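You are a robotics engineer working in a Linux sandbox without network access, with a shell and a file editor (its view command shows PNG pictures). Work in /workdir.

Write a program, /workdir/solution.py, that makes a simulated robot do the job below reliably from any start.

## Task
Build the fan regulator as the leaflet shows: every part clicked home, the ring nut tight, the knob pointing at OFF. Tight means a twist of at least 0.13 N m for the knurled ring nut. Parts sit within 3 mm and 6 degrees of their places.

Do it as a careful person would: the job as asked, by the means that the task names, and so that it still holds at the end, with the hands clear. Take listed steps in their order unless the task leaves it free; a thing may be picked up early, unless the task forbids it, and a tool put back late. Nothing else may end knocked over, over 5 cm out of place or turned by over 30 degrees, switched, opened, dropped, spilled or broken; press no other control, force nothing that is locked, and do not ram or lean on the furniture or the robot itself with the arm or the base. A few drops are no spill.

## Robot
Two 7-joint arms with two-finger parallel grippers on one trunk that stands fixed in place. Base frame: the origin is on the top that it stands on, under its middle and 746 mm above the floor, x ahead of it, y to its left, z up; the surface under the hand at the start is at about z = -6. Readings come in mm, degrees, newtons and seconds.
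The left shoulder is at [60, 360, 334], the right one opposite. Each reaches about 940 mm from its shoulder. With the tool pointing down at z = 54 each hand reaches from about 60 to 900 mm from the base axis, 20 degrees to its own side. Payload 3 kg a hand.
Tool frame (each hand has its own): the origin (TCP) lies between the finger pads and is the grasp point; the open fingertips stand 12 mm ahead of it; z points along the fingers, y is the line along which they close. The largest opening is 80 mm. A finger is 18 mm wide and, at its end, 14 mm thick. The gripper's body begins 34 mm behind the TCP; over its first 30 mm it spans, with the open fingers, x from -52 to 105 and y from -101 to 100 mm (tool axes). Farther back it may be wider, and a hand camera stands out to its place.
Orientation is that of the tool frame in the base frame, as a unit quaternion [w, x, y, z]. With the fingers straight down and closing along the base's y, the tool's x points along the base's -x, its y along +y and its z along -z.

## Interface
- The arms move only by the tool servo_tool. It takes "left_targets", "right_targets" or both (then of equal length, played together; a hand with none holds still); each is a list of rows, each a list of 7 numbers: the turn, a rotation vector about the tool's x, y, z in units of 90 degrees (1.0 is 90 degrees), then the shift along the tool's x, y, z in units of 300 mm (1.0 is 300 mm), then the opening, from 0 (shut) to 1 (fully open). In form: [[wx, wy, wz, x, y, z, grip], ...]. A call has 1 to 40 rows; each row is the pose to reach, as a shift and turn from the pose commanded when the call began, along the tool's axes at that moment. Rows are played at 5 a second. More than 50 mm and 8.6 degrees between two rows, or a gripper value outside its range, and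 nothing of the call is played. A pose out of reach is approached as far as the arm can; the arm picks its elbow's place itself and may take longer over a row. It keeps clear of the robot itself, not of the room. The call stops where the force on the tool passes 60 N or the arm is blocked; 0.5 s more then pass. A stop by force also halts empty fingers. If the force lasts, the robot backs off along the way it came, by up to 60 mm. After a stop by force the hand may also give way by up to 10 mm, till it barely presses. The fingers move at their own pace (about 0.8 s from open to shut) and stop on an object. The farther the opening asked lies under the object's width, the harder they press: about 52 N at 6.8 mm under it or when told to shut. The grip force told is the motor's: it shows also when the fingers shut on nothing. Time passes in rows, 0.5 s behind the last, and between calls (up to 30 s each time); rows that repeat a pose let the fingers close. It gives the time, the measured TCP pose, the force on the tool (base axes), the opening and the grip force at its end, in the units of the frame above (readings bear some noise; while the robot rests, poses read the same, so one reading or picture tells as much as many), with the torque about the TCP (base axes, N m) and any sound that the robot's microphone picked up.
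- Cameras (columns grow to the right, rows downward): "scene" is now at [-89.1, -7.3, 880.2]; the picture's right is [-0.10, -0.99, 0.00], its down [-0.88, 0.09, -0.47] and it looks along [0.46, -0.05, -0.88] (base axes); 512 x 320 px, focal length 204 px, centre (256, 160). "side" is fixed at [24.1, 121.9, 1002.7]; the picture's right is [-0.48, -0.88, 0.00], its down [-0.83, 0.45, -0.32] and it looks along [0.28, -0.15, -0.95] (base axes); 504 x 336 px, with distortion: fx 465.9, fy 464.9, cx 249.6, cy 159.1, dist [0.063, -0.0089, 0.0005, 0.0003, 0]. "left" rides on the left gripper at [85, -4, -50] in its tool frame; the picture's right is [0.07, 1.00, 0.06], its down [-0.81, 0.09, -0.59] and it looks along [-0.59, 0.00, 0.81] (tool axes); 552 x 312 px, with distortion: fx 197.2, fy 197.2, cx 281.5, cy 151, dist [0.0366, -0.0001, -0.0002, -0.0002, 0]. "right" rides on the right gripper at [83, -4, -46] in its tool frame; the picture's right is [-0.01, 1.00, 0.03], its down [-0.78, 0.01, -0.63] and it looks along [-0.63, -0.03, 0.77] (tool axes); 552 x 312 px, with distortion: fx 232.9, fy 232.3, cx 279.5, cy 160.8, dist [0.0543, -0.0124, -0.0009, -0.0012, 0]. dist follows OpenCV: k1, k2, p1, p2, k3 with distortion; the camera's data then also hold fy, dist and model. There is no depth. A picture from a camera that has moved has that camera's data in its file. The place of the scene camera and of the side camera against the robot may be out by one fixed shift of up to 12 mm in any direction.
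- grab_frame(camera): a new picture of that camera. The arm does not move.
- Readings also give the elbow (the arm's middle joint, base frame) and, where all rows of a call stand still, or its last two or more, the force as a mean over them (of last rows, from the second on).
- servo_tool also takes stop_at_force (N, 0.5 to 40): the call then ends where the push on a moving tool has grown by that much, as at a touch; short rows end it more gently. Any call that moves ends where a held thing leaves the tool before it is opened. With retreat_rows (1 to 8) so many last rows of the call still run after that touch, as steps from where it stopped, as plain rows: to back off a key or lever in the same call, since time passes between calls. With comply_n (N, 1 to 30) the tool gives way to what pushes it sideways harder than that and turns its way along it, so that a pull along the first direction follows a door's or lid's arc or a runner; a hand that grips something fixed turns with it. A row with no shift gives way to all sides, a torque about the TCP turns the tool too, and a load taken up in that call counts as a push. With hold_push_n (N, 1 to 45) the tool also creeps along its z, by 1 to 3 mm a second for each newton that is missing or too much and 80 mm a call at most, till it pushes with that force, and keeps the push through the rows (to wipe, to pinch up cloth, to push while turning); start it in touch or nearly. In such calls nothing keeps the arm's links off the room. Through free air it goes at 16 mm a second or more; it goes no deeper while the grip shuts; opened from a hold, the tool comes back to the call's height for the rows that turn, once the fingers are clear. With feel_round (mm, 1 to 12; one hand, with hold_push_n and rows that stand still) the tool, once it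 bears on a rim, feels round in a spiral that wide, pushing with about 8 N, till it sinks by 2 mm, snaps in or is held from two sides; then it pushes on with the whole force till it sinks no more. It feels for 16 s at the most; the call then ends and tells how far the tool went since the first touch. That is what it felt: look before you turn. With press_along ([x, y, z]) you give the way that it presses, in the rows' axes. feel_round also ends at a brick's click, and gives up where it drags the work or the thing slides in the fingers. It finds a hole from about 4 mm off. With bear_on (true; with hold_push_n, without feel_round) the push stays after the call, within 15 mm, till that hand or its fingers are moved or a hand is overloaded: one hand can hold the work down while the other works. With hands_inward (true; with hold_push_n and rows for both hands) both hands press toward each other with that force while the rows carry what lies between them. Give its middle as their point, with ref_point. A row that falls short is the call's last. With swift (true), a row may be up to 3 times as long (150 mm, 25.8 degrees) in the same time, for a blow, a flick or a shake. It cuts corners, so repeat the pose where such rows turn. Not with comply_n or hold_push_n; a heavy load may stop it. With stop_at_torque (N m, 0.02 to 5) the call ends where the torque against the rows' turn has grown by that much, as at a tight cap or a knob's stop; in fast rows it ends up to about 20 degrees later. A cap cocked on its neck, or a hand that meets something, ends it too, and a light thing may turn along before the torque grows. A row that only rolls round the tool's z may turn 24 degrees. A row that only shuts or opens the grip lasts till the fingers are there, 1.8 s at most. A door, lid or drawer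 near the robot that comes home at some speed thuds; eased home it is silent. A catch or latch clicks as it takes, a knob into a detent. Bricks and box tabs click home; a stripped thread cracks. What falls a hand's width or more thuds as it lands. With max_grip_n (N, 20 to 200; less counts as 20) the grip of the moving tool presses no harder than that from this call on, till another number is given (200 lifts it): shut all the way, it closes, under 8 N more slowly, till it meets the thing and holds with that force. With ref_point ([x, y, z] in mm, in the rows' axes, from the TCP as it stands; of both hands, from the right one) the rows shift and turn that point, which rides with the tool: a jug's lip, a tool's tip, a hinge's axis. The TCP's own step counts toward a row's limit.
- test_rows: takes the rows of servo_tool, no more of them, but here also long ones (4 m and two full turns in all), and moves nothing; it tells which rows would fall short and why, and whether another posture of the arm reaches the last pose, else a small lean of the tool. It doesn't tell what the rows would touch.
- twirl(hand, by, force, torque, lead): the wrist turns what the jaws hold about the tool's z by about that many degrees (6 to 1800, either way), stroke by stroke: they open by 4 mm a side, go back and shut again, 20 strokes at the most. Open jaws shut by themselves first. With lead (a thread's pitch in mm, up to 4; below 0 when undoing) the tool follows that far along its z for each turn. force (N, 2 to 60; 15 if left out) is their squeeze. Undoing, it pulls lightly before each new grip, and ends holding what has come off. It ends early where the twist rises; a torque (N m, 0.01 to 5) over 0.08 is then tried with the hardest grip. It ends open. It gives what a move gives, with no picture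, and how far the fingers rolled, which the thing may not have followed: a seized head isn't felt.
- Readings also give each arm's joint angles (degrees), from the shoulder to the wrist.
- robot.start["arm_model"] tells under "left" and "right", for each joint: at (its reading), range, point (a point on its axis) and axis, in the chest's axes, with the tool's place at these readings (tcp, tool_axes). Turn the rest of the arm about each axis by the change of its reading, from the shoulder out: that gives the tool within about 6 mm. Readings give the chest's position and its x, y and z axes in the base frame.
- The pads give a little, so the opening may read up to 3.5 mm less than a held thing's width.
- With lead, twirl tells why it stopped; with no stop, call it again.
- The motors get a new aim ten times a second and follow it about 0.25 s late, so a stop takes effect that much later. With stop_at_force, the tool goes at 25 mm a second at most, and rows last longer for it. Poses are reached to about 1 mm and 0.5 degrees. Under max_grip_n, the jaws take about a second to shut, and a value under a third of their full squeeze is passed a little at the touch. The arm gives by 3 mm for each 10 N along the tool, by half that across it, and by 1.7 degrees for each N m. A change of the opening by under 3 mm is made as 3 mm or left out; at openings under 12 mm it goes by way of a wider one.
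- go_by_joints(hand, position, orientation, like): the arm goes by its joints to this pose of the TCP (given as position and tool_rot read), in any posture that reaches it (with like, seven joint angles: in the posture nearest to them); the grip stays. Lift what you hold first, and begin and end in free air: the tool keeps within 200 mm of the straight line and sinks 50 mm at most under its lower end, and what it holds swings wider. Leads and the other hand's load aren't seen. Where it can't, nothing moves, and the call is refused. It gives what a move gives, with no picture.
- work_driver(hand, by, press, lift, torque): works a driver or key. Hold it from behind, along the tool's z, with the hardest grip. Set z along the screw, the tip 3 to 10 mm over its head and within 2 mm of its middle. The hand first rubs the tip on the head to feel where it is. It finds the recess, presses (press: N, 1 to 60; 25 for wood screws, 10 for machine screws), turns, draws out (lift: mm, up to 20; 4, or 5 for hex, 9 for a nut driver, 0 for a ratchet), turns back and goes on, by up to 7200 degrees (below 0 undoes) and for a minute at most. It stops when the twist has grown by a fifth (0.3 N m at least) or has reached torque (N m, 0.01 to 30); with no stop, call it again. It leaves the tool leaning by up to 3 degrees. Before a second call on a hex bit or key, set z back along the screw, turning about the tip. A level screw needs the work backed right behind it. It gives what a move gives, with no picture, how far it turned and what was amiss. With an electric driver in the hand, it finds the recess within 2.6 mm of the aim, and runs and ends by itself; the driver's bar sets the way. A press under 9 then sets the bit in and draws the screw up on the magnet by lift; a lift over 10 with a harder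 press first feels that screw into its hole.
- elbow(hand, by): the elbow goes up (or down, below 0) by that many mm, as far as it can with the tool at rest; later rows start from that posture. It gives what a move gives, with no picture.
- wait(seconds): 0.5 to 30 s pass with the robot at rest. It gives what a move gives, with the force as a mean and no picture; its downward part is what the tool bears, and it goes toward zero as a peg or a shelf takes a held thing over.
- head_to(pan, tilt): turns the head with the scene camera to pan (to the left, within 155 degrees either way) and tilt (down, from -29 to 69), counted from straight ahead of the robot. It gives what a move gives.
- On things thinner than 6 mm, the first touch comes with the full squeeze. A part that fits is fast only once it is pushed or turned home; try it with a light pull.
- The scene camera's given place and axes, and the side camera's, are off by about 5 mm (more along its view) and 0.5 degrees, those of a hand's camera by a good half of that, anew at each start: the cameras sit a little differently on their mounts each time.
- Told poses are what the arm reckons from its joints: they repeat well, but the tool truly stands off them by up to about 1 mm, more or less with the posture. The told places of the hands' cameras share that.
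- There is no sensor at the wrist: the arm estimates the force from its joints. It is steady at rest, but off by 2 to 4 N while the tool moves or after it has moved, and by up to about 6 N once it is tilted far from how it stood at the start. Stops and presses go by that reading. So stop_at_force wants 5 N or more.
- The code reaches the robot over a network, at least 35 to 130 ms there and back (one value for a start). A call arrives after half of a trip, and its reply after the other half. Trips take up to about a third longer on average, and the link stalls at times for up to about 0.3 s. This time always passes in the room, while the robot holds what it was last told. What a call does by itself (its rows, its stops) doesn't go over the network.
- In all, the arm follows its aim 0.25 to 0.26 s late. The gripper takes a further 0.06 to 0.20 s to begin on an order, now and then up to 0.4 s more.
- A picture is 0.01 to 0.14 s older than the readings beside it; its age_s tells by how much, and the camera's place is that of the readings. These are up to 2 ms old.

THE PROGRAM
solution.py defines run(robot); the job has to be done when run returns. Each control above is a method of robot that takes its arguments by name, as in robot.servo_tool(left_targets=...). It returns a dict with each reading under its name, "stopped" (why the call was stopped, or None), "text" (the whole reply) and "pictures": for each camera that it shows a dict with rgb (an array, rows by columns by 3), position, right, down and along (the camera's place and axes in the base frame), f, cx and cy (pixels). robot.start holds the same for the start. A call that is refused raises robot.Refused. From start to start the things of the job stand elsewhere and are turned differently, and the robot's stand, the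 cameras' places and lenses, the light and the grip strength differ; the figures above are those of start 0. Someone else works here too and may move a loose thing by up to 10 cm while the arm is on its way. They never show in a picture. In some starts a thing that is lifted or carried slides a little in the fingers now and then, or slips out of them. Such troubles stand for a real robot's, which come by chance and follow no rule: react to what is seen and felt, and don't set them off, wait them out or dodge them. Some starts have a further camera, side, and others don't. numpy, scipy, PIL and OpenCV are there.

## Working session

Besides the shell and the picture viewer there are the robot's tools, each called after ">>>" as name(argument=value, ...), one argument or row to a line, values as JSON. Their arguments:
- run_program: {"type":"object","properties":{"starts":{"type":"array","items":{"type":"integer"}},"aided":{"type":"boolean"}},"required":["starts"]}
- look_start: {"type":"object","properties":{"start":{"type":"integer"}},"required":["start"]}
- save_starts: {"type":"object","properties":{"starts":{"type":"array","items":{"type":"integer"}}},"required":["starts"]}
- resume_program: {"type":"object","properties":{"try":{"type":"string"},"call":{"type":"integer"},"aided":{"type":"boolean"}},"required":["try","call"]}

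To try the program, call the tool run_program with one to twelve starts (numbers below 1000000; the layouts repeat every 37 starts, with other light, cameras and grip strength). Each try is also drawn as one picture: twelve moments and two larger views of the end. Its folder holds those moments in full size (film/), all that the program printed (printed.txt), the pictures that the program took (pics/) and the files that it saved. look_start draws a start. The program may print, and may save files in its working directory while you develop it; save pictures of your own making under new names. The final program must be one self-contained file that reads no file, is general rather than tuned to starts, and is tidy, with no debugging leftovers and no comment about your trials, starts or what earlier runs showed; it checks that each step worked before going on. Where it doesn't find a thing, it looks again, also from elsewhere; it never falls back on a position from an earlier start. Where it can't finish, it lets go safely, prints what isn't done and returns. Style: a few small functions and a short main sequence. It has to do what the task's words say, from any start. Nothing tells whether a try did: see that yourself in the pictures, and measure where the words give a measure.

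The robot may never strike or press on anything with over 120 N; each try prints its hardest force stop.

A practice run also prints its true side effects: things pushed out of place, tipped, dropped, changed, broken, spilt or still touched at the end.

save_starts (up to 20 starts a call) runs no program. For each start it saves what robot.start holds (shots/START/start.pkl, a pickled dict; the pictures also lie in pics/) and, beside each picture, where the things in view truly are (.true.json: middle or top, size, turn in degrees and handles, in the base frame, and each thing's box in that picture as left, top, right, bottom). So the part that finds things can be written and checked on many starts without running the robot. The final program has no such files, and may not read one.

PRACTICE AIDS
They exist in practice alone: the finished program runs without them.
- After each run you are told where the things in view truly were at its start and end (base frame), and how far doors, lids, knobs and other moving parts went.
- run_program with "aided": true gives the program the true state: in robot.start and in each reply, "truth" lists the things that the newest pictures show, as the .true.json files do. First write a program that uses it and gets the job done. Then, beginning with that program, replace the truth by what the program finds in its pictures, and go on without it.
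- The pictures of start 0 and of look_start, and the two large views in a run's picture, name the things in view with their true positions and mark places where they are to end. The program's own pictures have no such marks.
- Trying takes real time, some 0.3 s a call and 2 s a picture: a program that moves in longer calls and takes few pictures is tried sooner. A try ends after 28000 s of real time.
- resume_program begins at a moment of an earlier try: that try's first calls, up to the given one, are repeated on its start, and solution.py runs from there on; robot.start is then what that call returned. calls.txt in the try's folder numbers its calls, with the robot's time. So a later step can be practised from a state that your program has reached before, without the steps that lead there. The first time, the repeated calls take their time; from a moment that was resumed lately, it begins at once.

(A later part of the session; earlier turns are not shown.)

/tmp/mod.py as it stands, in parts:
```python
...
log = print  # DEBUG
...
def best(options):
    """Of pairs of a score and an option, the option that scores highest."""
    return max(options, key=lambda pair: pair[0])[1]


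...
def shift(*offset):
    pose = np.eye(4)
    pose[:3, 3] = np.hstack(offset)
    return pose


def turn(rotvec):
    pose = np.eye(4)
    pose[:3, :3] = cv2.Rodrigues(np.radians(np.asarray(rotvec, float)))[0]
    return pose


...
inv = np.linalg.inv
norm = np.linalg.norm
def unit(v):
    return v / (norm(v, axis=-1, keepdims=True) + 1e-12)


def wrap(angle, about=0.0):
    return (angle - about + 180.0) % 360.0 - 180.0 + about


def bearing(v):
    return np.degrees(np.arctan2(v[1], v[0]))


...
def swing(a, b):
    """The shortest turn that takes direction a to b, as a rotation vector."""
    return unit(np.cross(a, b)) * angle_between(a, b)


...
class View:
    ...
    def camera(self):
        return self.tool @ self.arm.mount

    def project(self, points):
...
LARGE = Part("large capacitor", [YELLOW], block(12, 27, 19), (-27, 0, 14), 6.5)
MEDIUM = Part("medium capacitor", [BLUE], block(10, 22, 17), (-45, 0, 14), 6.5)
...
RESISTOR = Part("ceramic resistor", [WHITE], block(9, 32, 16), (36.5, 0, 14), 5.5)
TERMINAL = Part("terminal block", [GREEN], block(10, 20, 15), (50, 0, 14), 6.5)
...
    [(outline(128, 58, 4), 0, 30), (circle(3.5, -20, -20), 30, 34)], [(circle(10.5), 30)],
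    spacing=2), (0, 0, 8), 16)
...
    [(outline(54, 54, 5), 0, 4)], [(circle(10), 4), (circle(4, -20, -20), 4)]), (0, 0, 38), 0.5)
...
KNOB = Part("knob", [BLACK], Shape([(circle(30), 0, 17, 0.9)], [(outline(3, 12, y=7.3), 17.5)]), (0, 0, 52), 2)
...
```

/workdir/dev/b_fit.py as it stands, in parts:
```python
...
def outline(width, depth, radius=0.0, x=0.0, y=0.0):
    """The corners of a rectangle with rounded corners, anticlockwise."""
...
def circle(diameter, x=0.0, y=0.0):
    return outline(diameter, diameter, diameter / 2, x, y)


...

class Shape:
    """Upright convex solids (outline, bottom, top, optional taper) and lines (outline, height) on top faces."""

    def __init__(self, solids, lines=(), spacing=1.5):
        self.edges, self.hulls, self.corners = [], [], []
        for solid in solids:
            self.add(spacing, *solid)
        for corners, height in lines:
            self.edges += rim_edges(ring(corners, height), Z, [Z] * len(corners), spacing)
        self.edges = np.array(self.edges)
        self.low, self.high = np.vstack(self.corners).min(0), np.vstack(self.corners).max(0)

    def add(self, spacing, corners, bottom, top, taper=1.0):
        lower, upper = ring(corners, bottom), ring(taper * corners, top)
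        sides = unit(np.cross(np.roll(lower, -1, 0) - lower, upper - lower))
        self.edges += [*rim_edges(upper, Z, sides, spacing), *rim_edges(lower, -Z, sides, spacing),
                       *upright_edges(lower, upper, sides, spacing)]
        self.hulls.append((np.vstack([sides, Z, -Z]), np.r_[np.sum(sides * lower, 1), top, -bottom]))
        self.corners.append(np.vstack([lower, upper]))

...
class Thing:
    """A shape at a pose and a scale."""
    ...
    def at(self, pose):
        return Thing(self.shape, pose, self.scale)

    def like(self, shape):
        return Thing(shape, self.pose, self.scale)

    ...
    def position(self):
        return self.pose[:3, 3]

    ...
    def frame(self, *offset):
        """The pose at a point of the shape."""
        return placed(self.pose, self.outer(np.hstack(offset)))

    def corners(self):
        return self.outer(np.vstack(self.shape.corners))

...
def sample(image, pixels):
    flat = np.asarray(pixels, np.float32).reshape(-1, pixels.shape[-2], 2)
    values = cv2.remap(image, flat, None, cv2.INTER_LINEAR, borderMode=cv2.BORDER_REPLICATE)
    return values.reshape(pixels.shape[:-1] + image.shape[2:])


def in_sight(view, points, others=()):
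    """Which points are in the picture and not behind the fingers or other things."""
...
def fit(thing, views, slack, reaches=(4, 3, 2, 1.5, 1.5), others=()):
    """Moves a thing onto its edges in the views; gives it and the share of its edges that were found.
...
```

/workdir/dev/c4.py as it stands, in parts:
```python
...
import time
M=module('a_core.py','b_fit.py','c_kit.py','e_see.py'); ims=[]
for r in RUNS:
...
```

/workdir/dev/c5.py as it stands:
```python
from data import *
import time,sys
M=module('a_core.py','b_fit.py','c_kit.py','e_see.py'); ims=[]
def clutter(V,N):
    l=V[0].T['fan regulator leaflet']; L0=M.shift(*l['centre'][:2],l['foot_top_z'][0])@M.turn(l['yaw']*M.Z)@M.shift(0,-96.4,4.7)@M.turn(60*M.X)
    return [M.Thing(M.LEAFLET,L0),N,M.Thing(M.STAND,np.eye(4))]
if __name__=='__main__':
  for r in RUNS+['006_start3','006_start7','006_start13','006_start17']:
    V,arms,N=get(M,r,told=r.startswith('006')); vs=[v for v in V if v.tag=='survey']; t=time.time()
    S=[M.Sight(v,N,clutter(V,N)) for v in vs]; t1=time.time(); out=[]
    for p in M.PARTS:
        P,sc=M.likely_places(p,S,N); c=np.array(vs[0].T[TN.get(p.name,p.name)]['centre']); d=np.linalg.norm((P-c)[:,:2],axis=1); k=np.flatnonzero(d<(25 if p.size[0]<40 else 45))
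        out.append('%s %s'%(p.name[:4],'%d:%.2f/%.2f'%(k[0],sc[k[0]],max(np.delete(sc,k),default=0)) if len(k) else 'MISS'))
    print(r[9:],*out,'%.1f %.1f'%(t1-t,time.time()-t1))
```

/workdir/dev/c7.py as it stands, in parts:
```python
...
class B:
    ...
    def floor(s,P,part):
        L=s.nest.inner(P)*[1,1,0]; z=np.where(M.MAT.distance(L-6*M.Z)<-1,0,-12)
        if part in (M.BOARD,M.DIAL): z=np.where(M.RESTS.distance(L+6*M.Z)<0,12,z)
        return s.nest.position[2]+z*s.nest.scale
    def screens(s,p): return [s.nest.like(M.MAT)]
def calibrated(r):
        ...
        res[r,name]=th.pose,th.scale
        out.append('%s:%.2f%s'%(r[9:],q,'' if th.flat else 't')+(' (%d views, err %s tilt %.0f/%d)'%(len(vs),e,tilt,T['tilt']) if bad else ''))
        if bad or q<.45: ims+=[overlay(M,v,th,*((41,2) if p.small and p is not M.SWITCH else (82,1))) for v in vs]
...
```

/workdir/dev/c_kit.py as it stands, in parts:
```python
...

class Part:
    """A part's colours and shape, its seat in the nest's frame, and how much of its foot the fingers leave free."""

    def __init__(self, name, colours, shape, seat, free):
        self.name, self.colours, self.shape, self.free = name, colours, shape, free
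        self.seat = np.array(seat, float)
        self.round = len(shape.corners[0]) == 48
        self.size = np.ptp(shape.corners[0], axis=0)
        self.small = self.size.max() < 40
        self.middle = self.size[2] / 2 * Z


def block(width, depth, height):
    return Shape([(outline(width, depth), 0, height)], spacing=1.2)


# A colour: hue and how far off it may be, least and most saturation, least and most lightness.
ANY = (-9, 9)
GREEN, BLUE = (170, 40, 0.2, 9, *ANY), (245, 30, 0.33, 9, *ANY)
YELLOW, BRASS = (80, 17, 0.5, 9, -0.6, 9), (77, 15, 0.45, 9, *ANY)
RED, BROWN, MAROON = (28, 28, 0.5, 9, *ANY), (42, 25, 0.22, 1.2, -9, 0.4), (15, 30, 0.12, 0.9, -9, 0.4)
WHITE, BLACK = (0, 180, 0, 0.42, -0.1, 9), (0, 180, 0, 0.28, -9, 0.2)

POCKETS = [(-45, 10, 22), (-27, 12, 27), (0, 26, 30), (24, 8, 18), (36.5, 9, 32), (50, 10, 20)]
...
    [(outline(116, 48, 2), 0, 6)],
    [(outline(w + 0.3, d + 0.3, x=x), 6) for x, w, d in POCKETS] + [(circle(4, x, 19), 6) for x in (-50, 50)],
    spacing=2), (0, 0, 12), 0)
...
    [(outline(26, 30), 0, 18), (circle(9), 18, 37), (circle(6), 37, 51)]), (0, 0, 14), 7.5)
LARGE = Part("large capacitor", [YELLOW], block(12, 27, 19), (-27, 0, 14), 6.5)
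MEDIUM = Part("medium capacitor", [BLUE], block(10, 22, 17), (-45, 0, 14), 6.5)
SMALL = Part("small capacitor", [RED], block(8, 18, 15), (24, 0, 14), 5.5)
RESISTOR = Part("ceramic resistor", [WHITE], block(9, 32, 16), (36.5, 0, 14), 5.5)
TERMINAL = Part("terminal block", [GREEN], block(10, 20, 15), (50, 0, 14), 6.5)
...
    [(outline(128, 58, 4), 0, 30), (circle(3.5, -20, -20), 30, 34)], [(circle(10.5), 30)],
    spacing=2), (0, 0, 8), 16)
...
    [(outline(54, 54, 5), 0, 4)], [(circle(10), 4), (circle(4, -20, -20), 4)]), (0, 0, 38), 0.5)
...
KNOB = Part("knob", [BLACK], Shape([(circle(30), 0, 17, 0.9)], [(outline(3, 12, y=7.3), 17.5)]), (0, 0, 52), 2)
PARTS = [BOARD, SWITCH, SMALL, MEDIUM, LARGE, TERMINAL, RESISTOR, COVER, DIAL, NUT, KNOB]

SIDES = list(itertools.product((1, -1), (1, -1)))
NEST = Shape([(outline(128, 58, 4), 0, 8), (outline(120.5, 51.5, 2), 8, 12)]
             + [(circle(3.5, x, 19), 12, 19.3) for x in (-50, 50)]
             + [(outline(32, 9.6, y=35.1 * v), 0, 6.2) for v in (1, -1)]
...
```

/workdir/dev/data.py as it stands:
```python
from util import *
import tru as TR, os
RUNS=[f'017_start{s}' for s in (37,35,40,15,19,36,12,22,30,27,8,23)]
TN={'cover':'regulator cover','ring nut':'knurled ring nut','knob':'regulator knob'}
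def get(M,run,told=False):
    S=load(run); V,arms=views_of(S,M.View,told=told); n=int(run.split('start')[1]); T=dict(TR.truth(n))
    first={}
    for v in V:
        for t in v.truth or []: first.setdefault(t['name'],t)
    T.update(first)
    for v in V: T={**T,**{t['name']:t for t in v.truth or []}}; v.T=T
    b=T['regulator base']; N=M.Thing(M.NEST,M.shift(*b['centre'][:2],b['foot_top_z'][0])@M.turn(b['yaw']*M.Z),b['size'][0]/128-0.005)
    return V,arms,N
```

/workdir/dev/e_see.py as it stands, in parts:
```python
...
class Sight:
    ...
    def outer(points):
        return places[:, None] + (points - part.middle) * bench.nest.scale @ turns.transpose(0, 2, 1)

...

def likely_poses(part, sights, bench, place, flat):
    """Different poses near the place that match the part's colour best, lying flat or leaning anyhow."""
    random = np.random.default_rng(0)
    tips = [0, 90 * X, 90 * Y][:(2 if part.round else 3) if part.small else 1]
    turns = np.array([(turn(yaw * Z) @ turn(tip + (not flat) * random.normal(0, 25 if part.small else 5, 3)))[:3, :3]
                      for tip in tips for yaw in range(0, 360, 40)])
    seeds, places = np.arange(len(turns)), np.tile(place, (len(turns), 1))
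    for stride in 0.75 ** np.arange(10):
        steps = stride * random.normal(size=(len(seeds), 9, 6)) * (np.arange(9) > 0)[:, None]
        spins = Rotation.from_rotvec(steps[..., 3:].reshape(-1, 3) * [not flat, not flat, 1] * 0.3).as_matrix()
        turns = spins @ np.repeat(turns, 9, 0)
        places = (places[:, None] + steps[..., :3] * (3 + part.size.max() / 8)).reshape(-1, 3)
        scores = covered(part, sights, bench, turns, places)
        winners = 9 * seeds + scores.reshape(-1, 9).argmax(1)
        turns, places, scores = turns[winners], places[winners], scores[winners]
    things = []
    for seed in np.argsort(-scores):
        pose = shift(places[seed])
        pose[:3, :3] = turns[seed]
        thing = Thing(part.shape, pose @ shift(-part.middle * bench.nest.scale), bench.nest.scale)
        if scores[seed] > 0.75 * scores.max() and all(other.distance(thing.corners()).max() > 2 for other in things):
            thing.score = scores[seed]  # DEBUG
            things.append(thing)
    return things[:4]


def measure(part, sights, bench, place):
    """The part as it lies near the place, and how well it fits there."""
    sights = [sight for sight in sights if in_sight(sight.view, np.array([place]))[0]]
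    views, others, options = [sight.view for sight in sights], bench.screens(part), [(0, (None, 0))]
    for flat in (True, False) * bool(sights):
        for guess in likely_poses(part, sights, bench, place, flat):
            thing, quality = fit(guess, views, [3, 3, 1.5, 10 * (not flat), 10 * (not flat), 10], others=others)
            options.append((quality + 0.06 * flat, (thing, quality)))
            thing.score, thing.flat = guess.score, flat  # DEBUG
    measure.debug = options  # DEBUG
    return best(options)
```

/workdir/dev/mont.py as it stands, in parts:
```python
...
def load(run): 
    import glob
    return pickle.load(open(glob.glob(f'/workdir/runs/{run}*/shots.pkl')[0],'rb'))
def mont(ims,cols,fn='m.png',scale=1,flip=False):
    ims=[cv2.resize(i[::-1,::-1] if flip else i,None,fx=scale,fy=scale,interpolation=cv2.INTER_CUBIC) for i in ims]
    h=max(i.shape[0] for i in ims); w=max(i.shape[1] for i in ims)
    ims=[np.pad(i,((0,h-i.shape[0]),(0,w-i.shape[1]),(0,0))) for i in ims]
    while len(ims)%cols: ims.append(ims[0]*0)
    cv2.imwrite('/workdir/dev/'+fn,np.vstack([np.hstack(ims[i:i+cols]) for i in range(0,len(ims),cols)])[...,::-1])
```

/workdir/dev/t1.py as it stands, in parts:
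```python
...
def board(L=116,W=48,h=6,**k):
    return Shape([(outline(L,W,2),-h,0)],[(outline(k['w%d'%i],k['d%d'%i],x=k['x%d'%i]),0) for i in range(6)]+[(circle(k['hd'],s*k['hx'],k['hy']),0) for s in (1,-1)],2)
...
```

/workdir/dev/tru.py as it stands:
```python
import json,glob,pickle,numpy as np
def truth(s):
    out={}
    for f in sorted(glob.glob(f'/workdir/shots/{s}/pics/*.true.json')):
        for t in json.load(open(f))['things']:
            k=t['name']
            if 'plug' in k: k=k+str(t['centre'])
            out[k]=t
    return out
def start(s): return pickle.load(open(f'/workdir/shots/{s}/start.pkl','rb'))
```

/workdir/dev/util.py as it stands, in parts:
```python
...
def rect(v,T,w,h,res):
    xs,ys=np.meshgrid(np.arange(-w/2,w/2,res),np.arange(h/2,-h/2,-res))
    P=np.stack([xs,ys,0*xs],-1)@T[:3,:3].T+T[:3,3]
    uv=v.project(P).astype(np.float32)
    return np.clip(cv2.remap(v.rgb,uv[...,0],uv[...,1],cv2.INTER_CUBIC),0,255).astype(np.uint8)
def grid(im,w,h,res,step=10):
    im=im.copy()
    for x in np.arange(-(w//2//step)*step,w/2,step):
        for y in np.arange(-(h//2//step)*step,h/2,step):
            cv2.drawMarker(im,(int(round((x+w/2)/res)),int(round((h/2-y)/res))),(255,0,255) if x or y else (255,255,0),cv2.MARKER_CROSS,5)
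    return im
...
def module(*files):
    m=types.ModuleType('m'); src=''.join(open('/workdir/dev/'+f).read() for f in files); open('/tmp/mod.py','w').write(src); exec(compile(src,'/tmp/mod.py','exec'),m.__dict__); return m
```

View /workdir/dev/m.png

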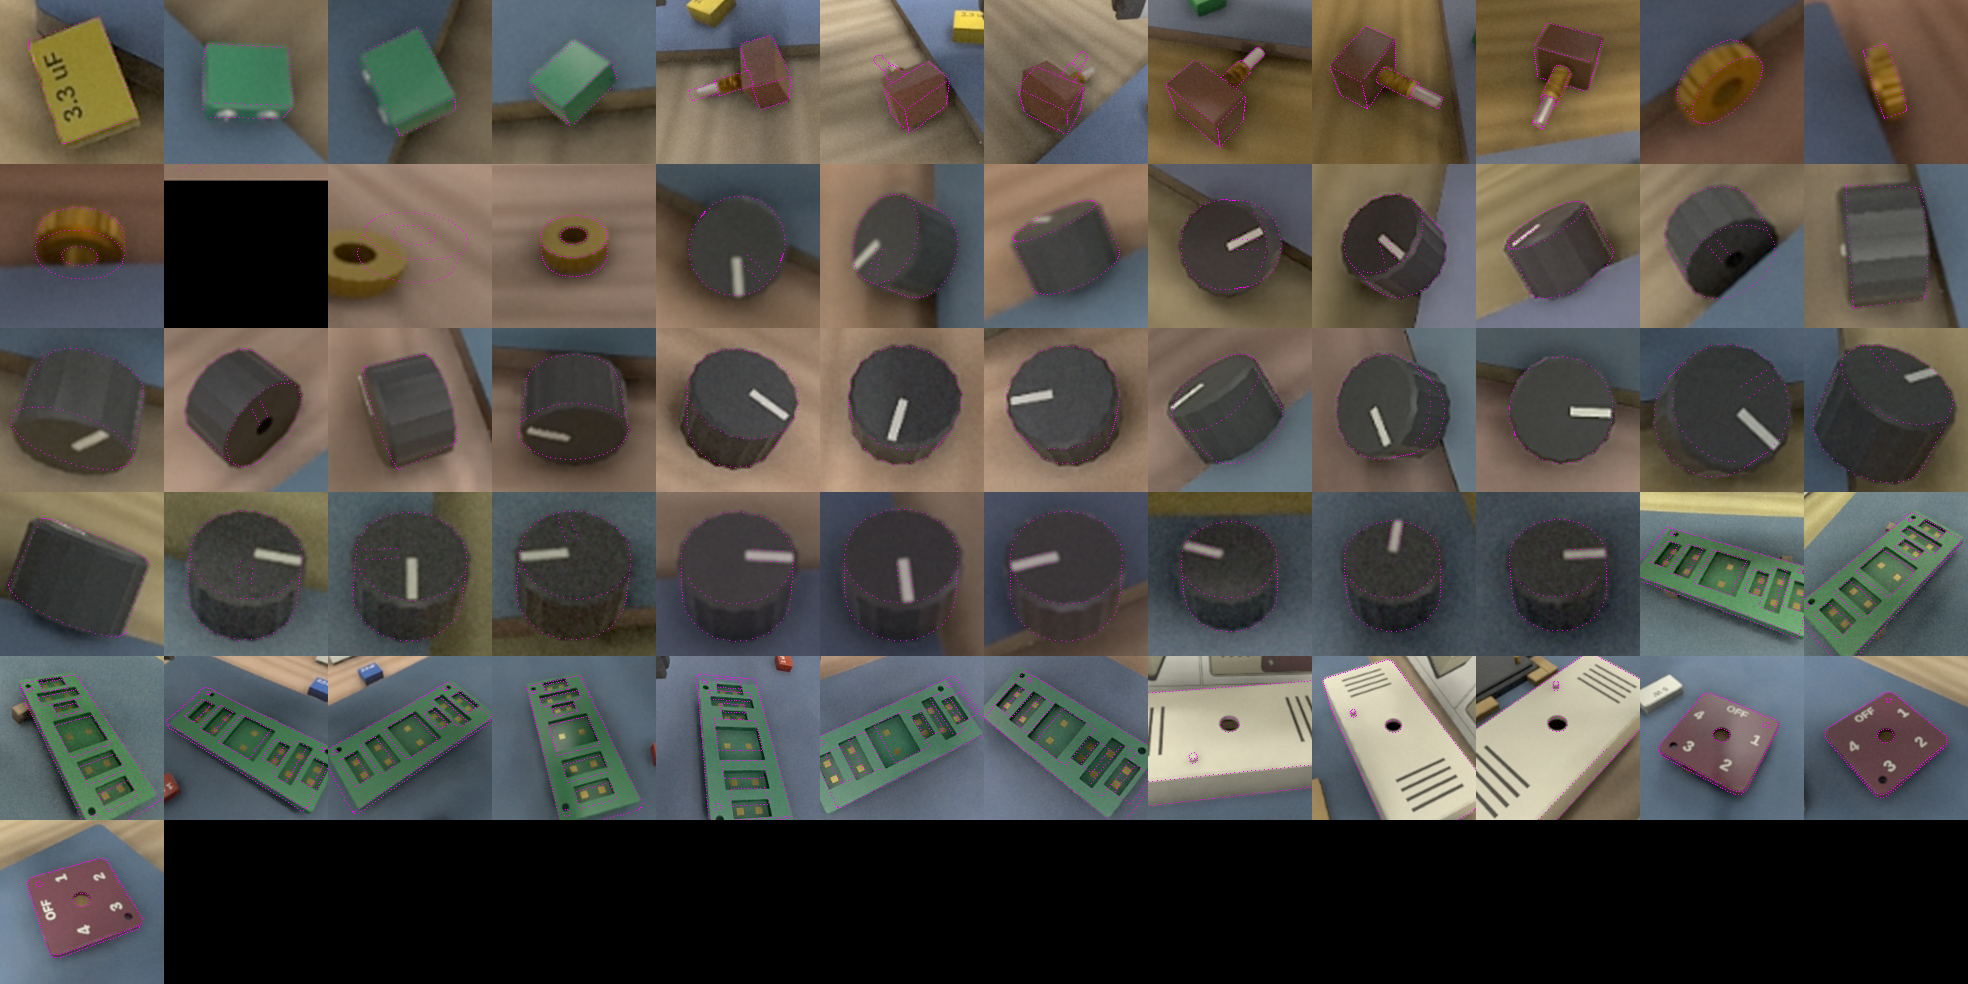

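```bash
cd /workdir/dev; cat > c8.py <<'E'
from c7 import *
R=pickle.load(open('/tmp/poses.pkl','rb')); ims=[]
for r in ('017_start19','017_start30','017_start8'):
    V,arms,N=calibrated(r)
    for name in 'SMALL MEDIUM LARGE RESISTOR TERMINAL TERMINAL2 KNOB DIAL COVER'.split():
        p=getattr(M,name.strip('2'))
        if (r,name.strip('2')) not in R: ims.append(ims[-1]*0); continue
        th=M.Thing(p.shape,*R[r,name.strip('2')]); vs=[v for v in V if v.tag==p.name]; s=th.scale
        if name in ('KNOB','DIAL','COVER','TERMINAL'): F=th.frame(0,0,p.size[2])
        elif name=='TERMINAL2': F=th.frame(0,0,0)@M.turn(180*M.X)
        else:
            k=np.sign(th.pose[2,0]); F=th.frame(k*p.size[0]/2,0,p.size[2]/2)@M.turn(k*90*M.Z)@M.turn(90*M.X)
        v=max(vs,key=lambda v:M.unit(v.camera[:3,3]-F[:3,3])@F[:3,2]); w=44 if p.small else 66
        ims.append(grid(gam(rect(v,F,w*s,w*s,w*s/220),.8)[:220,:220],w,w,w/220,5 if p.small else 10))
mont(ims,9)
E
python c8.py
```

```text
(no output)
```

View /workdir/dev/m.png

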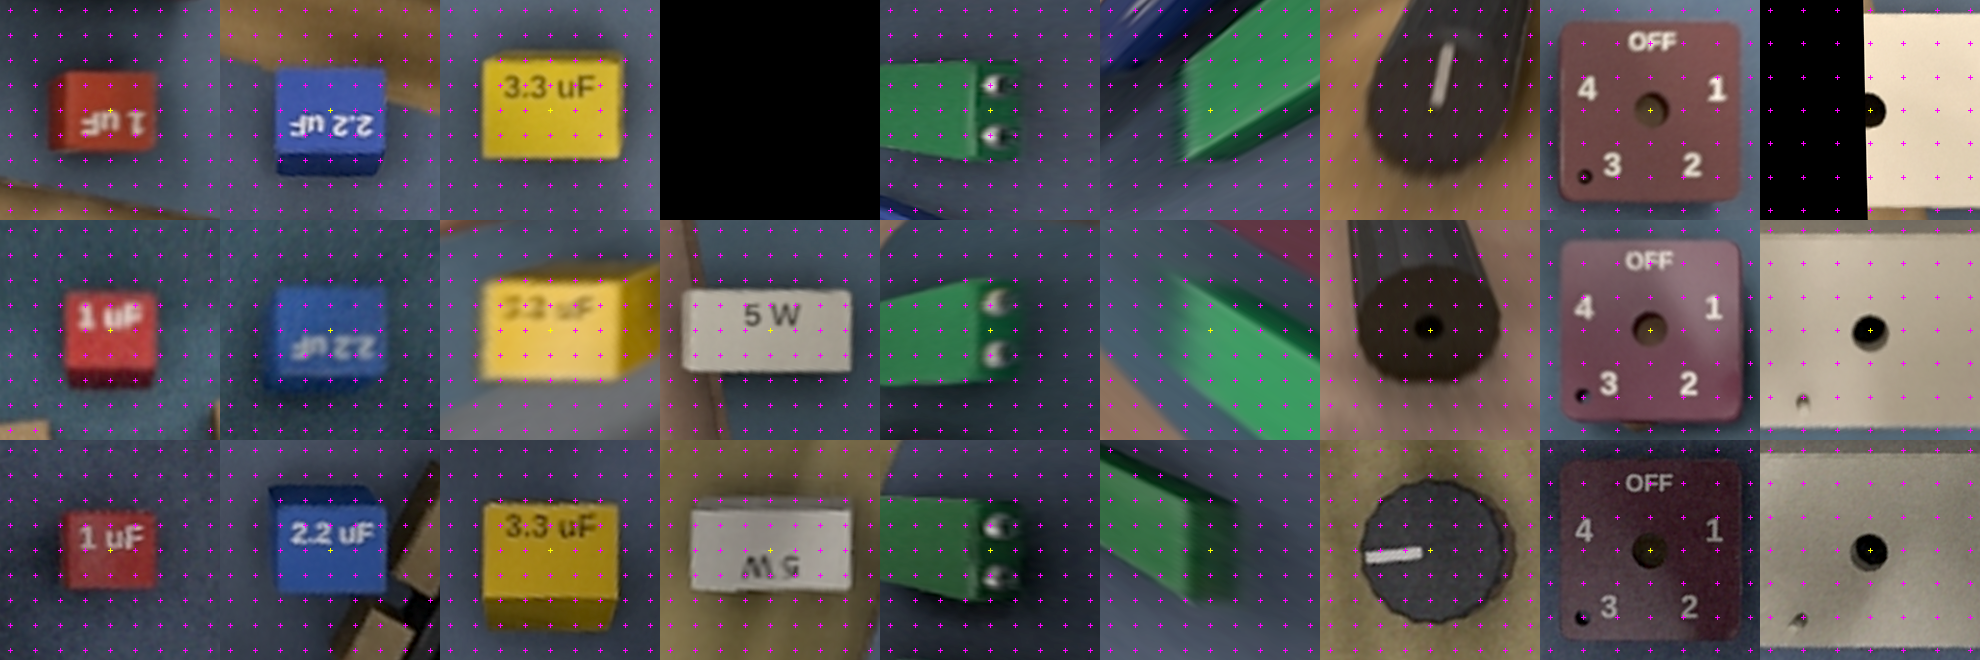

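```bash
cd /workdir/dev; python - <<'E'
s=open('c_kit.py').read()
a=s.index('class Part'); b=s.index('SIDES = ')
s=s[:a]+'''class Part:
    """A part of the kit.

    The seat is its place in the nest's frame, and free is how much of its foot the fingers
    must leave free there. Its outline looks the same after each of the turns; its marks
    (middle, half breadth, half length) then tell which way round it is.
    """

    def __init__(self, name, colours, shape, seat, free, turns=(), marks=()):
        self.name, self.colours, self.shape, self.free = name, colours, shape, free
        self.seat, self.marks = np.array(seat, float), np.array(marks)
        self.round = len(shape.corners[0]) == 48
        self.size = np.ptp(shape.corners[0], axis=0)
        self.small = self.size.max() < 40
        self.middle = self.size[2] / 2 * Z
        self.turns = np.array([shift(self.middle) @ pose @ shift(-self.middle) for pose in turns])


def spins(count):
    return [turn(360 * k / count * Z) for k in range(count)]


def block(name, colour, size, x, free, marks=None):
    """A block for a pocket of the board. Unless it has other marks, labels lie near its top."""
    width, depth, height = size
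    labels = [((side * width / 2, 0, height - 5), 3.2 * Z, -6 * side * Y) for side in (1, -1)]
    return Part(name, [colour], Shape([(outline(width, depth), 0, height)], spacing=1.2),
                (x, 0, 14), free, FLIPS, marks or labels)


FLIPS = [np.eye(4), turn(180 * X)]

'''+s[s.index('# A colour:'):s.index('POCKETS = ')]+'''POCKETS = [(-45, 10, 22), (-27, 12, 27), (0, 26, 30), (24, 8, 18), (36.5, 9, 32), (50, 10, 20)]
BOARD = Part("circuit board", [GREEN], Shape(
    [(outline(116, 48, 2), 0, 6)],
    [(outline(w + 0.3, d + 0.3, x=x), 6) for x, w, d in POCKETS] + [(circle(4, x, 19), 6) for x in (-50, 50)],
    spacing=2), (0, 0, 12), 0, spins(2), [((x, 19, 6), 3 * Y, -4 * X) for x in (-50, 50)])
SWITCH = Part("rotary switch", [BROWN, BRASS], Shape(
    [(outline(26, 30), 0, 18), (circle(9), 18, 37), (circle(6), 37, 51)]), (0, 0, 14), 7.5)
LARGE = block("large capacitor", YELLOW, (12, 27, 19), -27, 6.5)
MEDIUM = block("medium capacitor", BLUE, (10, 22, 17), -45, 6.5)
SMALL = block("small capacitor", RED, (8, 18, 15), 24, 5.5)
RESISTOR = block("ceramic resistor", WHITE, (9, 32, 16), 36.5, 5.5)
TERMINAL = block("terminal block", GREEN, (10, 20, 15), 50, 6.5, [(15.3 * Z, 3.2 * X, 7 * Y)])
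COVER = Part("cover", [WHITE], Shape(
    [(outline(128, 58, 4), 0, 30), (circle(3.5, -20, -20), 30, 33)], [(circle(10.5), 30)],
    spacing=2), (0, 0, 8), 16, spins(2), [((-20, -20, 31), 5 * X, 4 * Y)])
DIAL = Part("dial plate", [MAROON], Shape(
    [(outline(54, 54, 5), 0, 4)], [(circle(10), 4), (circle(4, -20, -20), 4)]),
    (0, 0, 38), 0.5, spins(4), [((0, 20.5, 4), 4 * Y, -7 * X), ((-20, -20, 4), 3 * X, 3 * Y)])
NUT = Part("ring nut", [BRASS], Shape([(circle(23), 0, 7)], [(circle(9.5), 7)], spacing=1.2), (0, 0, 42), 1.2)
KNOB = Part("knob", [BLACK], Shape([(circle(29.8), 0, 18, 0.92)], [(outline(2.6, 11.6, y=7.3), 18.4)]),
            (0, 0, 52), 2, [flip @ spin for flip in FLIPS for spin in spins(48)], [((0, 7.5, 18.4), 3.6 * X, 4 * Y)])
PARTS = [BOARD, SWITCH, SMALL, MEDIUM, LARGE, TERMINAL, RESISTOR, COVER, DIAL, NUT, KNOB]

'''+s[b:]
open('c_kit.py','w').write(s)

s=open('e_see.py').read()
s=s.replace('def likely_poses(part, sights, bench, place, flat):','def likely_poses(part, sights, bench, place, flat, random):').replace('    random = np.random.default_rng(0)\n','')
s=s[:s.index('def measure')]+'''MARK = np.array(list(itertools.product([1], np.linspace(-1, 1, 9), np.linspace(-1, 1, 15))))


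def the_right_way_round(part, thing, views, others):
    """The part turned so that its marks lie where the pictures show them, or else where none can see them."""
    if not len(part.marks):
        return thing
    poses, score = thing.pose @ np.diag([thing.scale] * 3 + [1]) @ part.turns, 0
    for mark, view in itertools.product(part.marks, views):
        points = (MARK @ mark) @ poses[:, :3, :3].transpose(0, 2, 1) + poses[:, None, :3, 3]
        middles, normals = points.mean(1), unit(poses[:, :3, :3] @ np.cross(*mark[1:]))
        facing = np.sum(unit(view.camera[:3, 3] - middles) * normals, 1) * in_sight(view, middles, others)
        light = np.log(sample(view.rgb, view.project(points)).mean(-1) + 10)
        contrast = np.average(abs(light - np.median(light, 1, keepdims=True)), 1, np.exp(-4 * MARK[:, 1] ** 2))
        score += np.clip(facing - 0.2, 0, 0.4) * (contrast - 0.12)
    the_right_way_round.debug = score  # DEBUG
    pose = poses[score.argmax()]
    pose[:3, :3] /= thing.scale
    return thing.at(pose)


def levelled(part, thing):
    """The part lying flat on its nearest face, and how far it had to tip for that."""
    axes = thing.pose[:3, 2 if part.round else 0:3].T
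    tip, middle = swing(best((axis[2], axis) for axis in [*axes, *-axes]), Z), thing.outer(part.middle)
    return thing.at(shift(middle) @ turn(tip) @ shift(-middle) @ thing.pose), norm(tip)


def refined(part, thing, views, others):
    """The part fitted to its edges from a near guess, and how well it fits."""
    thing, _ = fit(the_right_way_round(part, thing, views, others), views, [3, 3, 1.5, 10, 10, 10], (4, 3, 2, 2), others)
    flat, tip = levelled(part, thing)
    thing, lean = (flat, 0) if tip < (6 if part.small else 2) else (thing, 5)
    return fit(the_right_way_round(part, thing, views, others), views, [2, 2, 1, lean, lean, 5], (2, 1.5, 1.5), others)


def measure(part, sights, bench, place, rounds=4):
    """The part as it lies near the place, and how well it fits there."""
    sights = [sight for sight in sights if in_sight(sight.view, np.array([place]))[0]]
    views, random, options = [sight.view for sight in sights], np.random.default_rng(0), [(None, 0)]
    for count in range(rounds * bool(sights)):
        options += [refined(part, guess, views, bench.screens(part))
                    for guess in likely_poses(part, sights, bench, place, count == 0, random)]
        if max(quality for _, quality in options) > 0.75 - 0.1 * count:
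            break
    measure.debug = options  # DEBUG
    return max(options, key=lambda option: option[1])
'''
open('e_see.py','w').write(s)
s=open('c7.py').read()
s=s.replace("'' if th.flat else 't'","('t' if M.levelled(p,th)[1]>.1 else '')+mg").replace("        bad=np","""        mg=''
        if len(p.marks):
            M.the_right_way_round(p,th,vs,[]); sc=M.the_right_way_round.debug; o=sc[1:] if len(sc)<9 else np.r_[sc[4:45],sc[48:]]; mg='[%.0f,%.0f]'%(sc[0]*100,o.max()*100)
            if not p.small and abs(M.wrap(M.bearing(th.pose[:3,0])-T['yaw']))>3 or p is M.KNOB and (abs(tilt-T['tilt'])>5 or tilt<5 and abs(M.wrap(M.bearing(th.pose[:3,0])-T['yaw']))>3): mg+='YAW%.0f'%M.wrap(M.bearing(th.pose[:3,0])-T['yaw']); te=99
        bad=np""")
open('c7.py','w').write(s)
E
python c7.py SMALL,MEDIUM,LARGE,TERMINAL,RESISTOR,SWITCH,NUT,KNOB,BOARD,COVER,DIAL | sed 's/0\.\([0-9]\)/.\1/g; s/  */ /g'
```

```text
SMALL 37:.68[6,-1] 35:.82[25,-10] 40:.81[20,-11] 15:.65[14,-10] 19:.81[18,-10] 36:.64[5,-10] 12:.88[23,-11] 22:.70[21,-11] 30:.79[15,-10] 27:.76[25,-9] 8:.84[18,-4] 23:.79[17,-12] 3:.76[26,-3] 7:.70[19,-7] 13:.70[19,-11] 17:.85[14,-10] .5s
MEDIUM 37:.77[20,-12] 35:.77[18,-12] 40:.80[10,-12] 15:.69[9,-8] 19:.78[22,-12] 36:.74[9,-12] 12:.75[14,-12] 22:.79[18,-12] 30:.69[10,-10] 27:.75[15,-11] 8:.78[23,-13] 23:.69[16,-13] 3:.68[15,-12] 7:.81[17,-9] 13:.72t[16,-11] 17:.69[7,-9] .5s
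LARGE 37:.86[4,-10] 35:.71[5,-13] 40:.80[-2,-9] 15:.87[3,-12] 19:.88[2,-4] 36:.85[-3,-12] 12:.83[2,-13] 22:.69t[0,-13] 30:.80[-1,-4] 27:.82[-1,-4] 8:.89[7,-10] 23:.81[5,-10] 3:.85t[5,-4] (1 views, err [ 2.82 2.79 -2.7 ] tilt 95/108) 7:.85[3,-11] .4s
TERMINAL 37:.62[0,-3] 35:.69[0,-13] 40:.68[4,-3] 15:.63[10,-1] 19:.82[11,0] 36:.67[0,-4] 12:.65t[3,0] (2 views, err [-.46 -.3 .06] tilt 98/90) 22:.64[2,-3] (3 views, err [-.07 .04 2.09] tilt 90/90) 30:.72t[9,0] 27:.65[1,0] 8:.75[14,-1] 23:.65[8,-2] 3:.68[9,-2] 7:.74[4,-2] 13:.63[1,-0] 17:.61[2,-3] .7s
RESISTOR 37:.74[11,-13] 35:.75[12,-13] 40:.74[3,-12] 15:.83[8,-13] 36:.57[13,-13] 12:.83[15,-12] 22:.65[10,-12] 30:.85[12,-13] 27:.82t[18,-12] 8:.83[10,-11] 23:.74[9,-10] 3:.77[13,-8] 7:.83[11,-13] 13:.72[7,-13] 17:.77[6,-12] .6s
SWITCH 37:.54 35:.49 40:.50 15:.46t 19:.53t 36:.57 12:.49 22:.61 30:.79 27:.54 8:.55 23:.55 3:.61 7:.70 13:.52 17:.36 1.2s
NUT 37:.71 (1 views, err [ .59 -.26 2.01] tilt 0/0) 35:.72 40:.70 19:.72 36:.47t 12:.69 22:.28t (3 views, err [ 2.18 -6.53 8.85] tilt 128/0) 30:.69 27:.65 8:.76 23:.69 (1 views, err [.49 1.34 1.77] tilt 0/0) 3:.54 7:.61t 13:.35 (3 views, err [ 1.83 -.33 1.38] tilt 0/0) 17:.57t .5s
KNOB 37:.43t[82,2]YAW4 (3 views, err [ .09 -.99 .74] tilt 7/0) 35:.53t[72,0]YAW-4 (3 views, err [.15 .25 .29] tilt 6/0) 40:.47t[35,3] 15:.43t[86,2]YAW-4 (3 views, err [ .06 -.28 1.07] tilt 8/0) 19:.64t[17,0] 36:.51[78,0] 12:.56t[64,0] 22:.48t[23,22] 30:.61t[18,4] 27:.55[84,1] 8:.61[88,2] 23:.57t[64,0] 3:.50t[49,0] 7:.47[77,4] 13:.39[73,2] 17:.39[64,6] 1.1s
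BOARD 37:.85[94,-24] 35:.85[81,-26] 40:.86[79,-26] 15:.84t[77,-25] 19:.83[97,-25] 36:.79[54,-26] 12:.78[65,-26] 22:.77[73,-24] 30:.84[66,-23] 27:.84[95,-25] 8:.82[108,-27] 23:.77[73,-27] 3:.81[90,-26] 7:.84[87,-24] 13:.88[85,-24] 17:.83[67,-24] .7s
COVER 37:.83[-2,-12] 35:.83[1,-13] 40:.65[-1,-14] 15:.88[-1,-13] 19:.86t[4,-11] 36:.73[5,-13] 12:.84[12,-13] 22:.75t[3,-14] 30:.80[5,-14] 27:.77[-1,-13] 8:.79[9,-13] 23:.81[10,-13] 3:.79[-0,-11] 7:.85[-0,-12] 13:.79[-6,-13] 17:.81[-4,-12] .6s
DIAL 37:.62t[74,-1] 35:.64[60,-1] 40:.77[26,-1] 15:.70[71,-1] 19:.71[59,-2] 36:.64[78,-5] 12:.78[83,-3] 22:.65[56,-3] (3 views, err [-1.21 1.14 1.23] tilt 0/0) 30:.68[62,-5] 27:.65[51,-1] 8:.73[88,0] 23:.69[98,-6] 3:.71[88,-1] 7:.61[56,0] 13:.65[53,-4] 17:.66[52,1] .8s
```

View /workdir/dev/m.png

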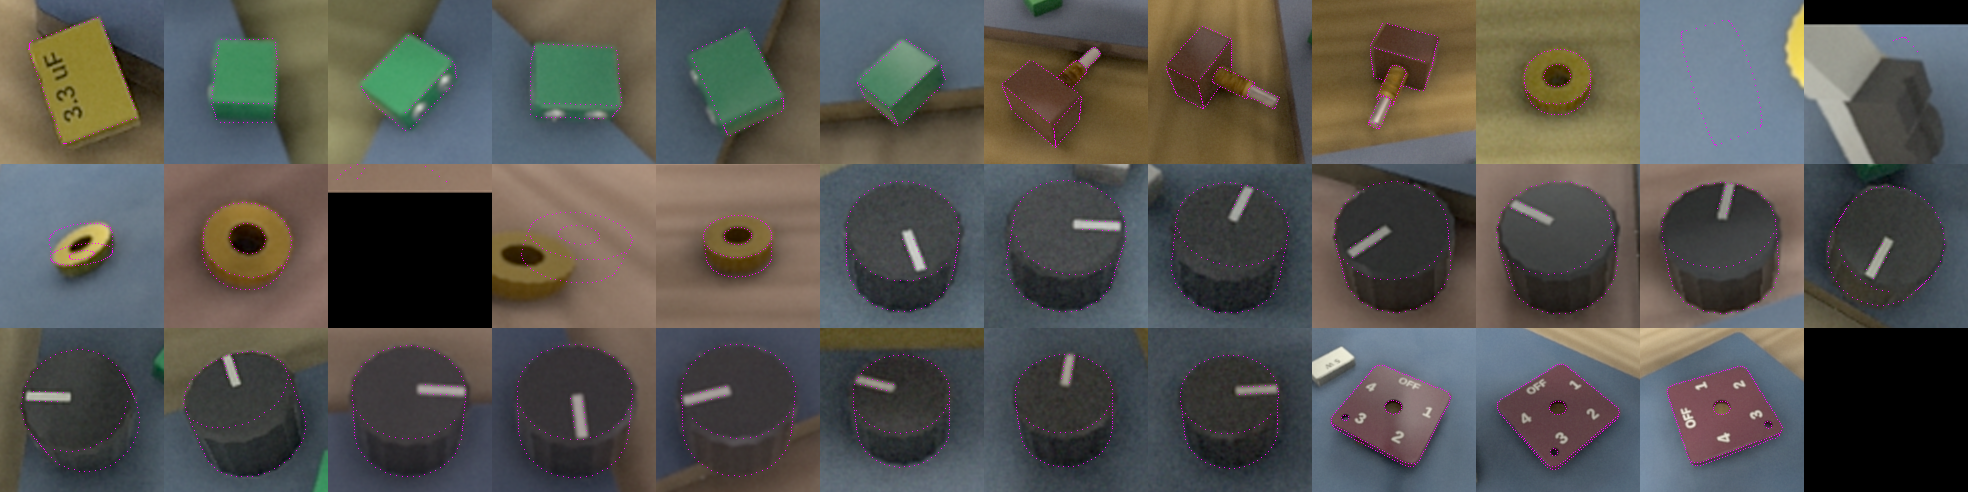

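```bash
cd /workdir/dev; cat > c9.py <<'E'
from c7 import *
R=pickle.load(open('/tmp/poses.pkl','rb')); O,C=M.outline,M.circle
mk={'KNOB':(lambda a:M.Shape([(C(a[0]),0,a[1],a[2]/a[0])],[(O(a[3],a[4],y=a[5]),a[1]+a[6])]),[29.8,18,27.4,2.6,11.6,7.3,.4]),
'SWITCH':(lambda a:M.Shape([(O(a[0],a[1]),0,a[2]),(C(a[3]),a[2],a[4]),(C(a[5]),a[4],a[6])]),[26,30,18,9,37,6,51]),
'NUT':(lambda a:M.Shape([(C(a[0]),0,a[1])],[(C(a[2]),a[1])],spacing=1.2),[23,7,9.5]),
'DIAL':(lambda a:M.Shape([(O(a[0],a[0],a[1]),0,a[2])],[(C(a[3]),a[2]),(C(a[4],-20,-20),a[2])]),[54,5,4,10,4]),
}
for n in 'SMALL MEDIUM LARGE RESISTOR TERMINAL'.split(): mk[n]=(lambda a:M.Shape([(O(a[0],a[1]),0,a[2])],spacing=1.2),getattr(M,n).size)
D={r:calibrated(r)[0] for r in RUNS}
for name,(f,a) in mk.items():
    p=getattr(M,name); a=np.array(a,float); cases=[]
    for r in RUNS:
        vs=[v for v in D[r] if v.tag==p.name]
        if len(vs)==3 and (r,name) in R and r[-2:]!='22':
            th=M.Thing(p.shape,*R[r,name]); fl,tip=M.levelled(p,th); cases.append([fl if tip<9 else th,vs,0 if tip<9 else 5])
    for it in range(5):
        sh=f(a); H=np.eye(len(a))*.5; g=np.zeros(len(a)); qs=[]
        dsh=[f(a+1e-4*e) for e in np.eye(len(a))]
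        for c in cases:
            c[0],q=M.fit(c[0].like(sh),c[1],[2,2,2,c[2],c[2],5],(2.5,2,1.5)); qs.append(q); miss,trust,ms=M.fit.debug; J=[]
            for v,(pts,found,nrm,_) in zip(c[1],ms):
                idx=[np.argmin(np.abs(sh.edges[:,:3]-x).sum(1)) for x in pts]; base=v.project(c[0].outer(pts))
                cols=[((v.project(c[0].outer(d.edges[idx,:3]))-base)*nrm).sum(1)/1e-4 if len(d.edges)==len(sh.edges) else 0*base[:,0] for d in dsh]
                cols+=[((v.project(c[0].outer(pts)+1e-3*e)-base)*nrm).sum(1)/1e-3 for e in np.eye(3)]
                J.append(np.clip(np.stack(cols,1),-5,5))
            J=np.vstack(J); w=trust/(1+(miss/.7)**2); A=J.T*w@J; b=J.T*w@miss; n=len(a); K=A[:n,n:]@np.linalg.inv(A[n:,n:]); H+=A[:n,:n]-K@A[n:,:n]; g+=b[:n]-K@b[n:]
        a=a-np.linalg.solve(H,g)+1e-3
        if it in (0,4): print(name,len(cases),'q %.2f'%np.mean(qs),a,'lowest above floor %.2f'%np.median([c[0].corners()[:,2].min()-B(c[1][0].arm.nest).floor(c[0].outer(p.middle),p) for c in cases]))
import tru as TR
for k in ('regulator knob','knurled ring nut','terminal block','dial plate','rotary switch','regulator cover'): print(k,np.mean([np.sort(TR.truth(s)[k]['size'])*128/TR.truth(s)['regulator base']['size'][0] for s in range(40) if k in TR.truth(s) and 'regulator base' in TR.truth(s) and TR.truth(s)[k]['tilt']%90==0],0))
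E
python c9.py
```

```text
KNOB 11 q 0.54 [29.83 17.83 27.57  2.38 11.6   7.15  0.3 ] lowest above floor -0.13
KNOB 11 q 0.55 [29.85 17.56 28.04  2.31 11.56  7.09  0.35] lowest above floor -0.02
SWITCH 10 q 0.49 [25.49 29.62 18.04  8.99 37.01  5.75 50.89] lowest above floor -0.55
SWITCH 10 q 0.56 [24.77 29.26 18.15  8.99 37.02  5.64 50.62] lowest above floor 0.37
NUT 6 q 0.57 [23.34  6.11 10.02] lowest above floor 0.39
NUT 6 q 0.74 [23.55  5.34 10.06] lowest above floor 1.67
DIAL 11 q 0.69 [54.04  5.    3.08 10.09  4.3 ] lowest above floor -0.54
DIAL 11 q 0.80 [54.15  4.38  0.53 10.82  4.46] lowest above floor 2.22
SMALL 11 q 0.69 [ 7.44 17.73 14.93] lowest above floor -0.30
SMALL 11 q 0.77 [ 7.25 17.62 14.92] lowest above floor 0.35
MEDIUM 10 q 0.66 [ 9.39 21.72 16.94] lowest above floor -0.41
MEDIUM 10 q 0.76 [ 9.33 21.62 16.91] lowest above floor 0.18
LARGE 7 q 0.76 [11.35 26.83 18.96] lowest above floor -0.43
LARGE 7 q 0.84 [11.13 26.78 18.98] lowest above floor 0.18
RESISTOR 10 q 0.72 [ 8.42 31.84 16.06] lowest above floor -0.35
RESISTOR 10 q 0.77 [ 8.13 31.8  16.12] lowest above floor 0.32
TERMINAL 10 q 0.65 [ 9.72 19.72 15.48] lowest above floor -0.22
TERMINAL 10 q 0.77 [ 9.41 19.62 15.82] lowest above floor 0.13
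regulator knob [18.04 29.42 29.42]
knurled ring nut [ 7.29 23.23 23.23]
terminal block [ 9.98 16.05 20.03]
dial plate [ 4.17 54.01 54.01]
rotary switch [25.96 29.94 50.95]
regulator cover [ 34.44  58.05 128.  ]
```

```bash
cd /workdir/dev; python - <<'E'
s=open('b_fit.py').read()
s=s.replace('''            self.add(spacing, *solid)
''','''            self.add(spacing, *solid)
        for edge in self.edges:
            edge[:3] -= BEVEL * edge[12] * (edge[6:9] + edge[9:12])
''').replace('class Shape:','BEVEL = 0.25\n\n\nclass Shape:')
open('b_fit.py','w').write(s)
s=open('c_kit.py').read()
s=s.replace('(circle(29.8), 0, 18, 0.92)], [(outline(2.6, 11.6, y=7.3), 18.4)','(circle(30), 0, 18, 0.94)], [(outline(2.4, 11.6, y=7.1), 18.2)').replace('(0, 7.5, 18.4)','(0, 7.2, 18.2)').replace('(circle(23), 0, 7)], [(circle(9.5), 7)','(circle(23.6), 0, 7)], [(circle(10), 6.8)')
open('c_kit.py','w').write(s)
s=open('e_see.py').read()
s=s.replace('''        light = np.log(sample(view.rgb, view.project(points)).mean(-1) + 10)
        contrast = np.average(abs(light - np.median(light, 1, keepdims=True)), 1, np.exp(-4 * MARK[:, 1] ** 2))
        score += np.clip(facing - 0.2, 0, 0.4) * (contrast - 0.12)
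''','''        colours = sample(view.rgb, view.project(points)) + 10
        plain = np.median(colours, 1, keepdims=True)
        contrast = np.average(norm(colours - plain, axis=2) / norm(plain, axis=2), 1, np.exp(-4 * MARK[:, 1] ** 2))
        score += np.clip(facing - 0.2, 0, 0.4) * (contrast - 0.1)
''')
a=s.index('def refined'); b=s.index('def measure')
s=s[:a]+'''def refined(part, thing, views, others):
    """The part fitted to its edges from a near guess, and how well it fits; lying flat counts for a little."""
    for reaches in ((4, 3, 2), (2, 2)):
        thing, quality = fit(the_right_way_round(part, thing, views, others), views, [3, 3, 1, 8, 8, 10], reaches, others)
    flat, tip = levelled(part, thing)
    flat, flat_quality = fit(flat, views, [2, 2, 1, 0, 0, 5], (3, 2, 1.5), others) if tip < 12 else (None, -1)
    return (flat, flat_quality) if flat_quality > quality - 0.06 else (thing, quality - 0.06)


'''+s[b:]
open('e_see.py','w').write(s)
E
cat > c10.py <<'E'
from data import *
src=open('b_fit.py').read()
for bev in (0,.25,.4):
    open('tmp_b.py','w').write(src.replace('BEVEL = 0.25','BEVEL = %s'%bev)); M=module('a_core.py','tmp_b.py','c_kit.py')
    for tags in (('nest',),('nest','survey')):
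        out=[]
        for r in RUNS:
            V,arms,N=get(M,r,told=True); ns=[]
            for k,a in arms.items():
                n,q=M.fit(N,[v for v in V if v.tag in tags and v.arm is a],[5,5,5,0,0,2,.03,5,3,5,.4,.4,.4],(16,8,5,3,2,1.5,1.5)); ns.append(n)
            out.append([q,n.scale-N.scale-.005,n.position[2]-N.position[2],*(ns[0].position-ns[1].position)])
        out=np.array(out); print(bev,tags,'q %.3f scale %.4f z %.2f'%tuple(out.mean(0)[:3]),'arm diff mean',out.mean(0)[3:],'sd',out.std(0)[3:],out[:,5])
E
python c10.py
```

```text
0 ('nest',) q 0.634 scale -0.0061 z 0.31 arm diff mean [-0.14 -0.02  0.06] sd [0.39 0.4  0.48] [-0.11 -0.43 -0.15 -0.33  0.31 -0.37  0.3   1.32 -0.41  0.53 -0.02  0.05]
0 ('nest', 'survey') q 0.636 scale -0.0024 z 0.26 arm diff mean [-0.14  0.04  0.07] sd [0.4 0.4 0.5] [-0.08 -0.5   0.18 -0.36  0.34 -0.49  0.34  1.35 -0.42  0.34  0.13  0.07]
0.25 ('nest',) q 0.573 scale 0.0012 z 0.00 arm diff mean [-0.17 -0.1  -0.  ] sd [0.39 0.45 0.  ] [ 0.  0. -0. -0.  0.  0.  0.  0.  0.  0.  0. -0.]
0.25 ('nest', 'survey') q 0.586 scale 0.0116 z -0.00 arm diff mean [-0.2  -0.14  0.  ] sd [0.37 0.5  0.  ] [-0.  0.  0. -0. -0.  0.  0.  0.  0.  0.  0. -0.]
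0.4 ('nest',) q 0.573 scale 0.0012 z 0.00 arm diff mean [-0.17 -0.1  -0.  ] sd [0.39 0.45 0.  ] [ 0.  0. -0. -0.  0.  0.  0.  0.  0.  0.  0. -0.]
0.4 ('nest', 'survey') q 0.586 scale 0.0116 z -0.00 arm diff mean [-0.2  -0.14  0.  ] sd [0.37 0.5  0.  ] [-0.  0.  0. -0. -0.  0.  0.  0.  0.  0.  0. -0.]
```

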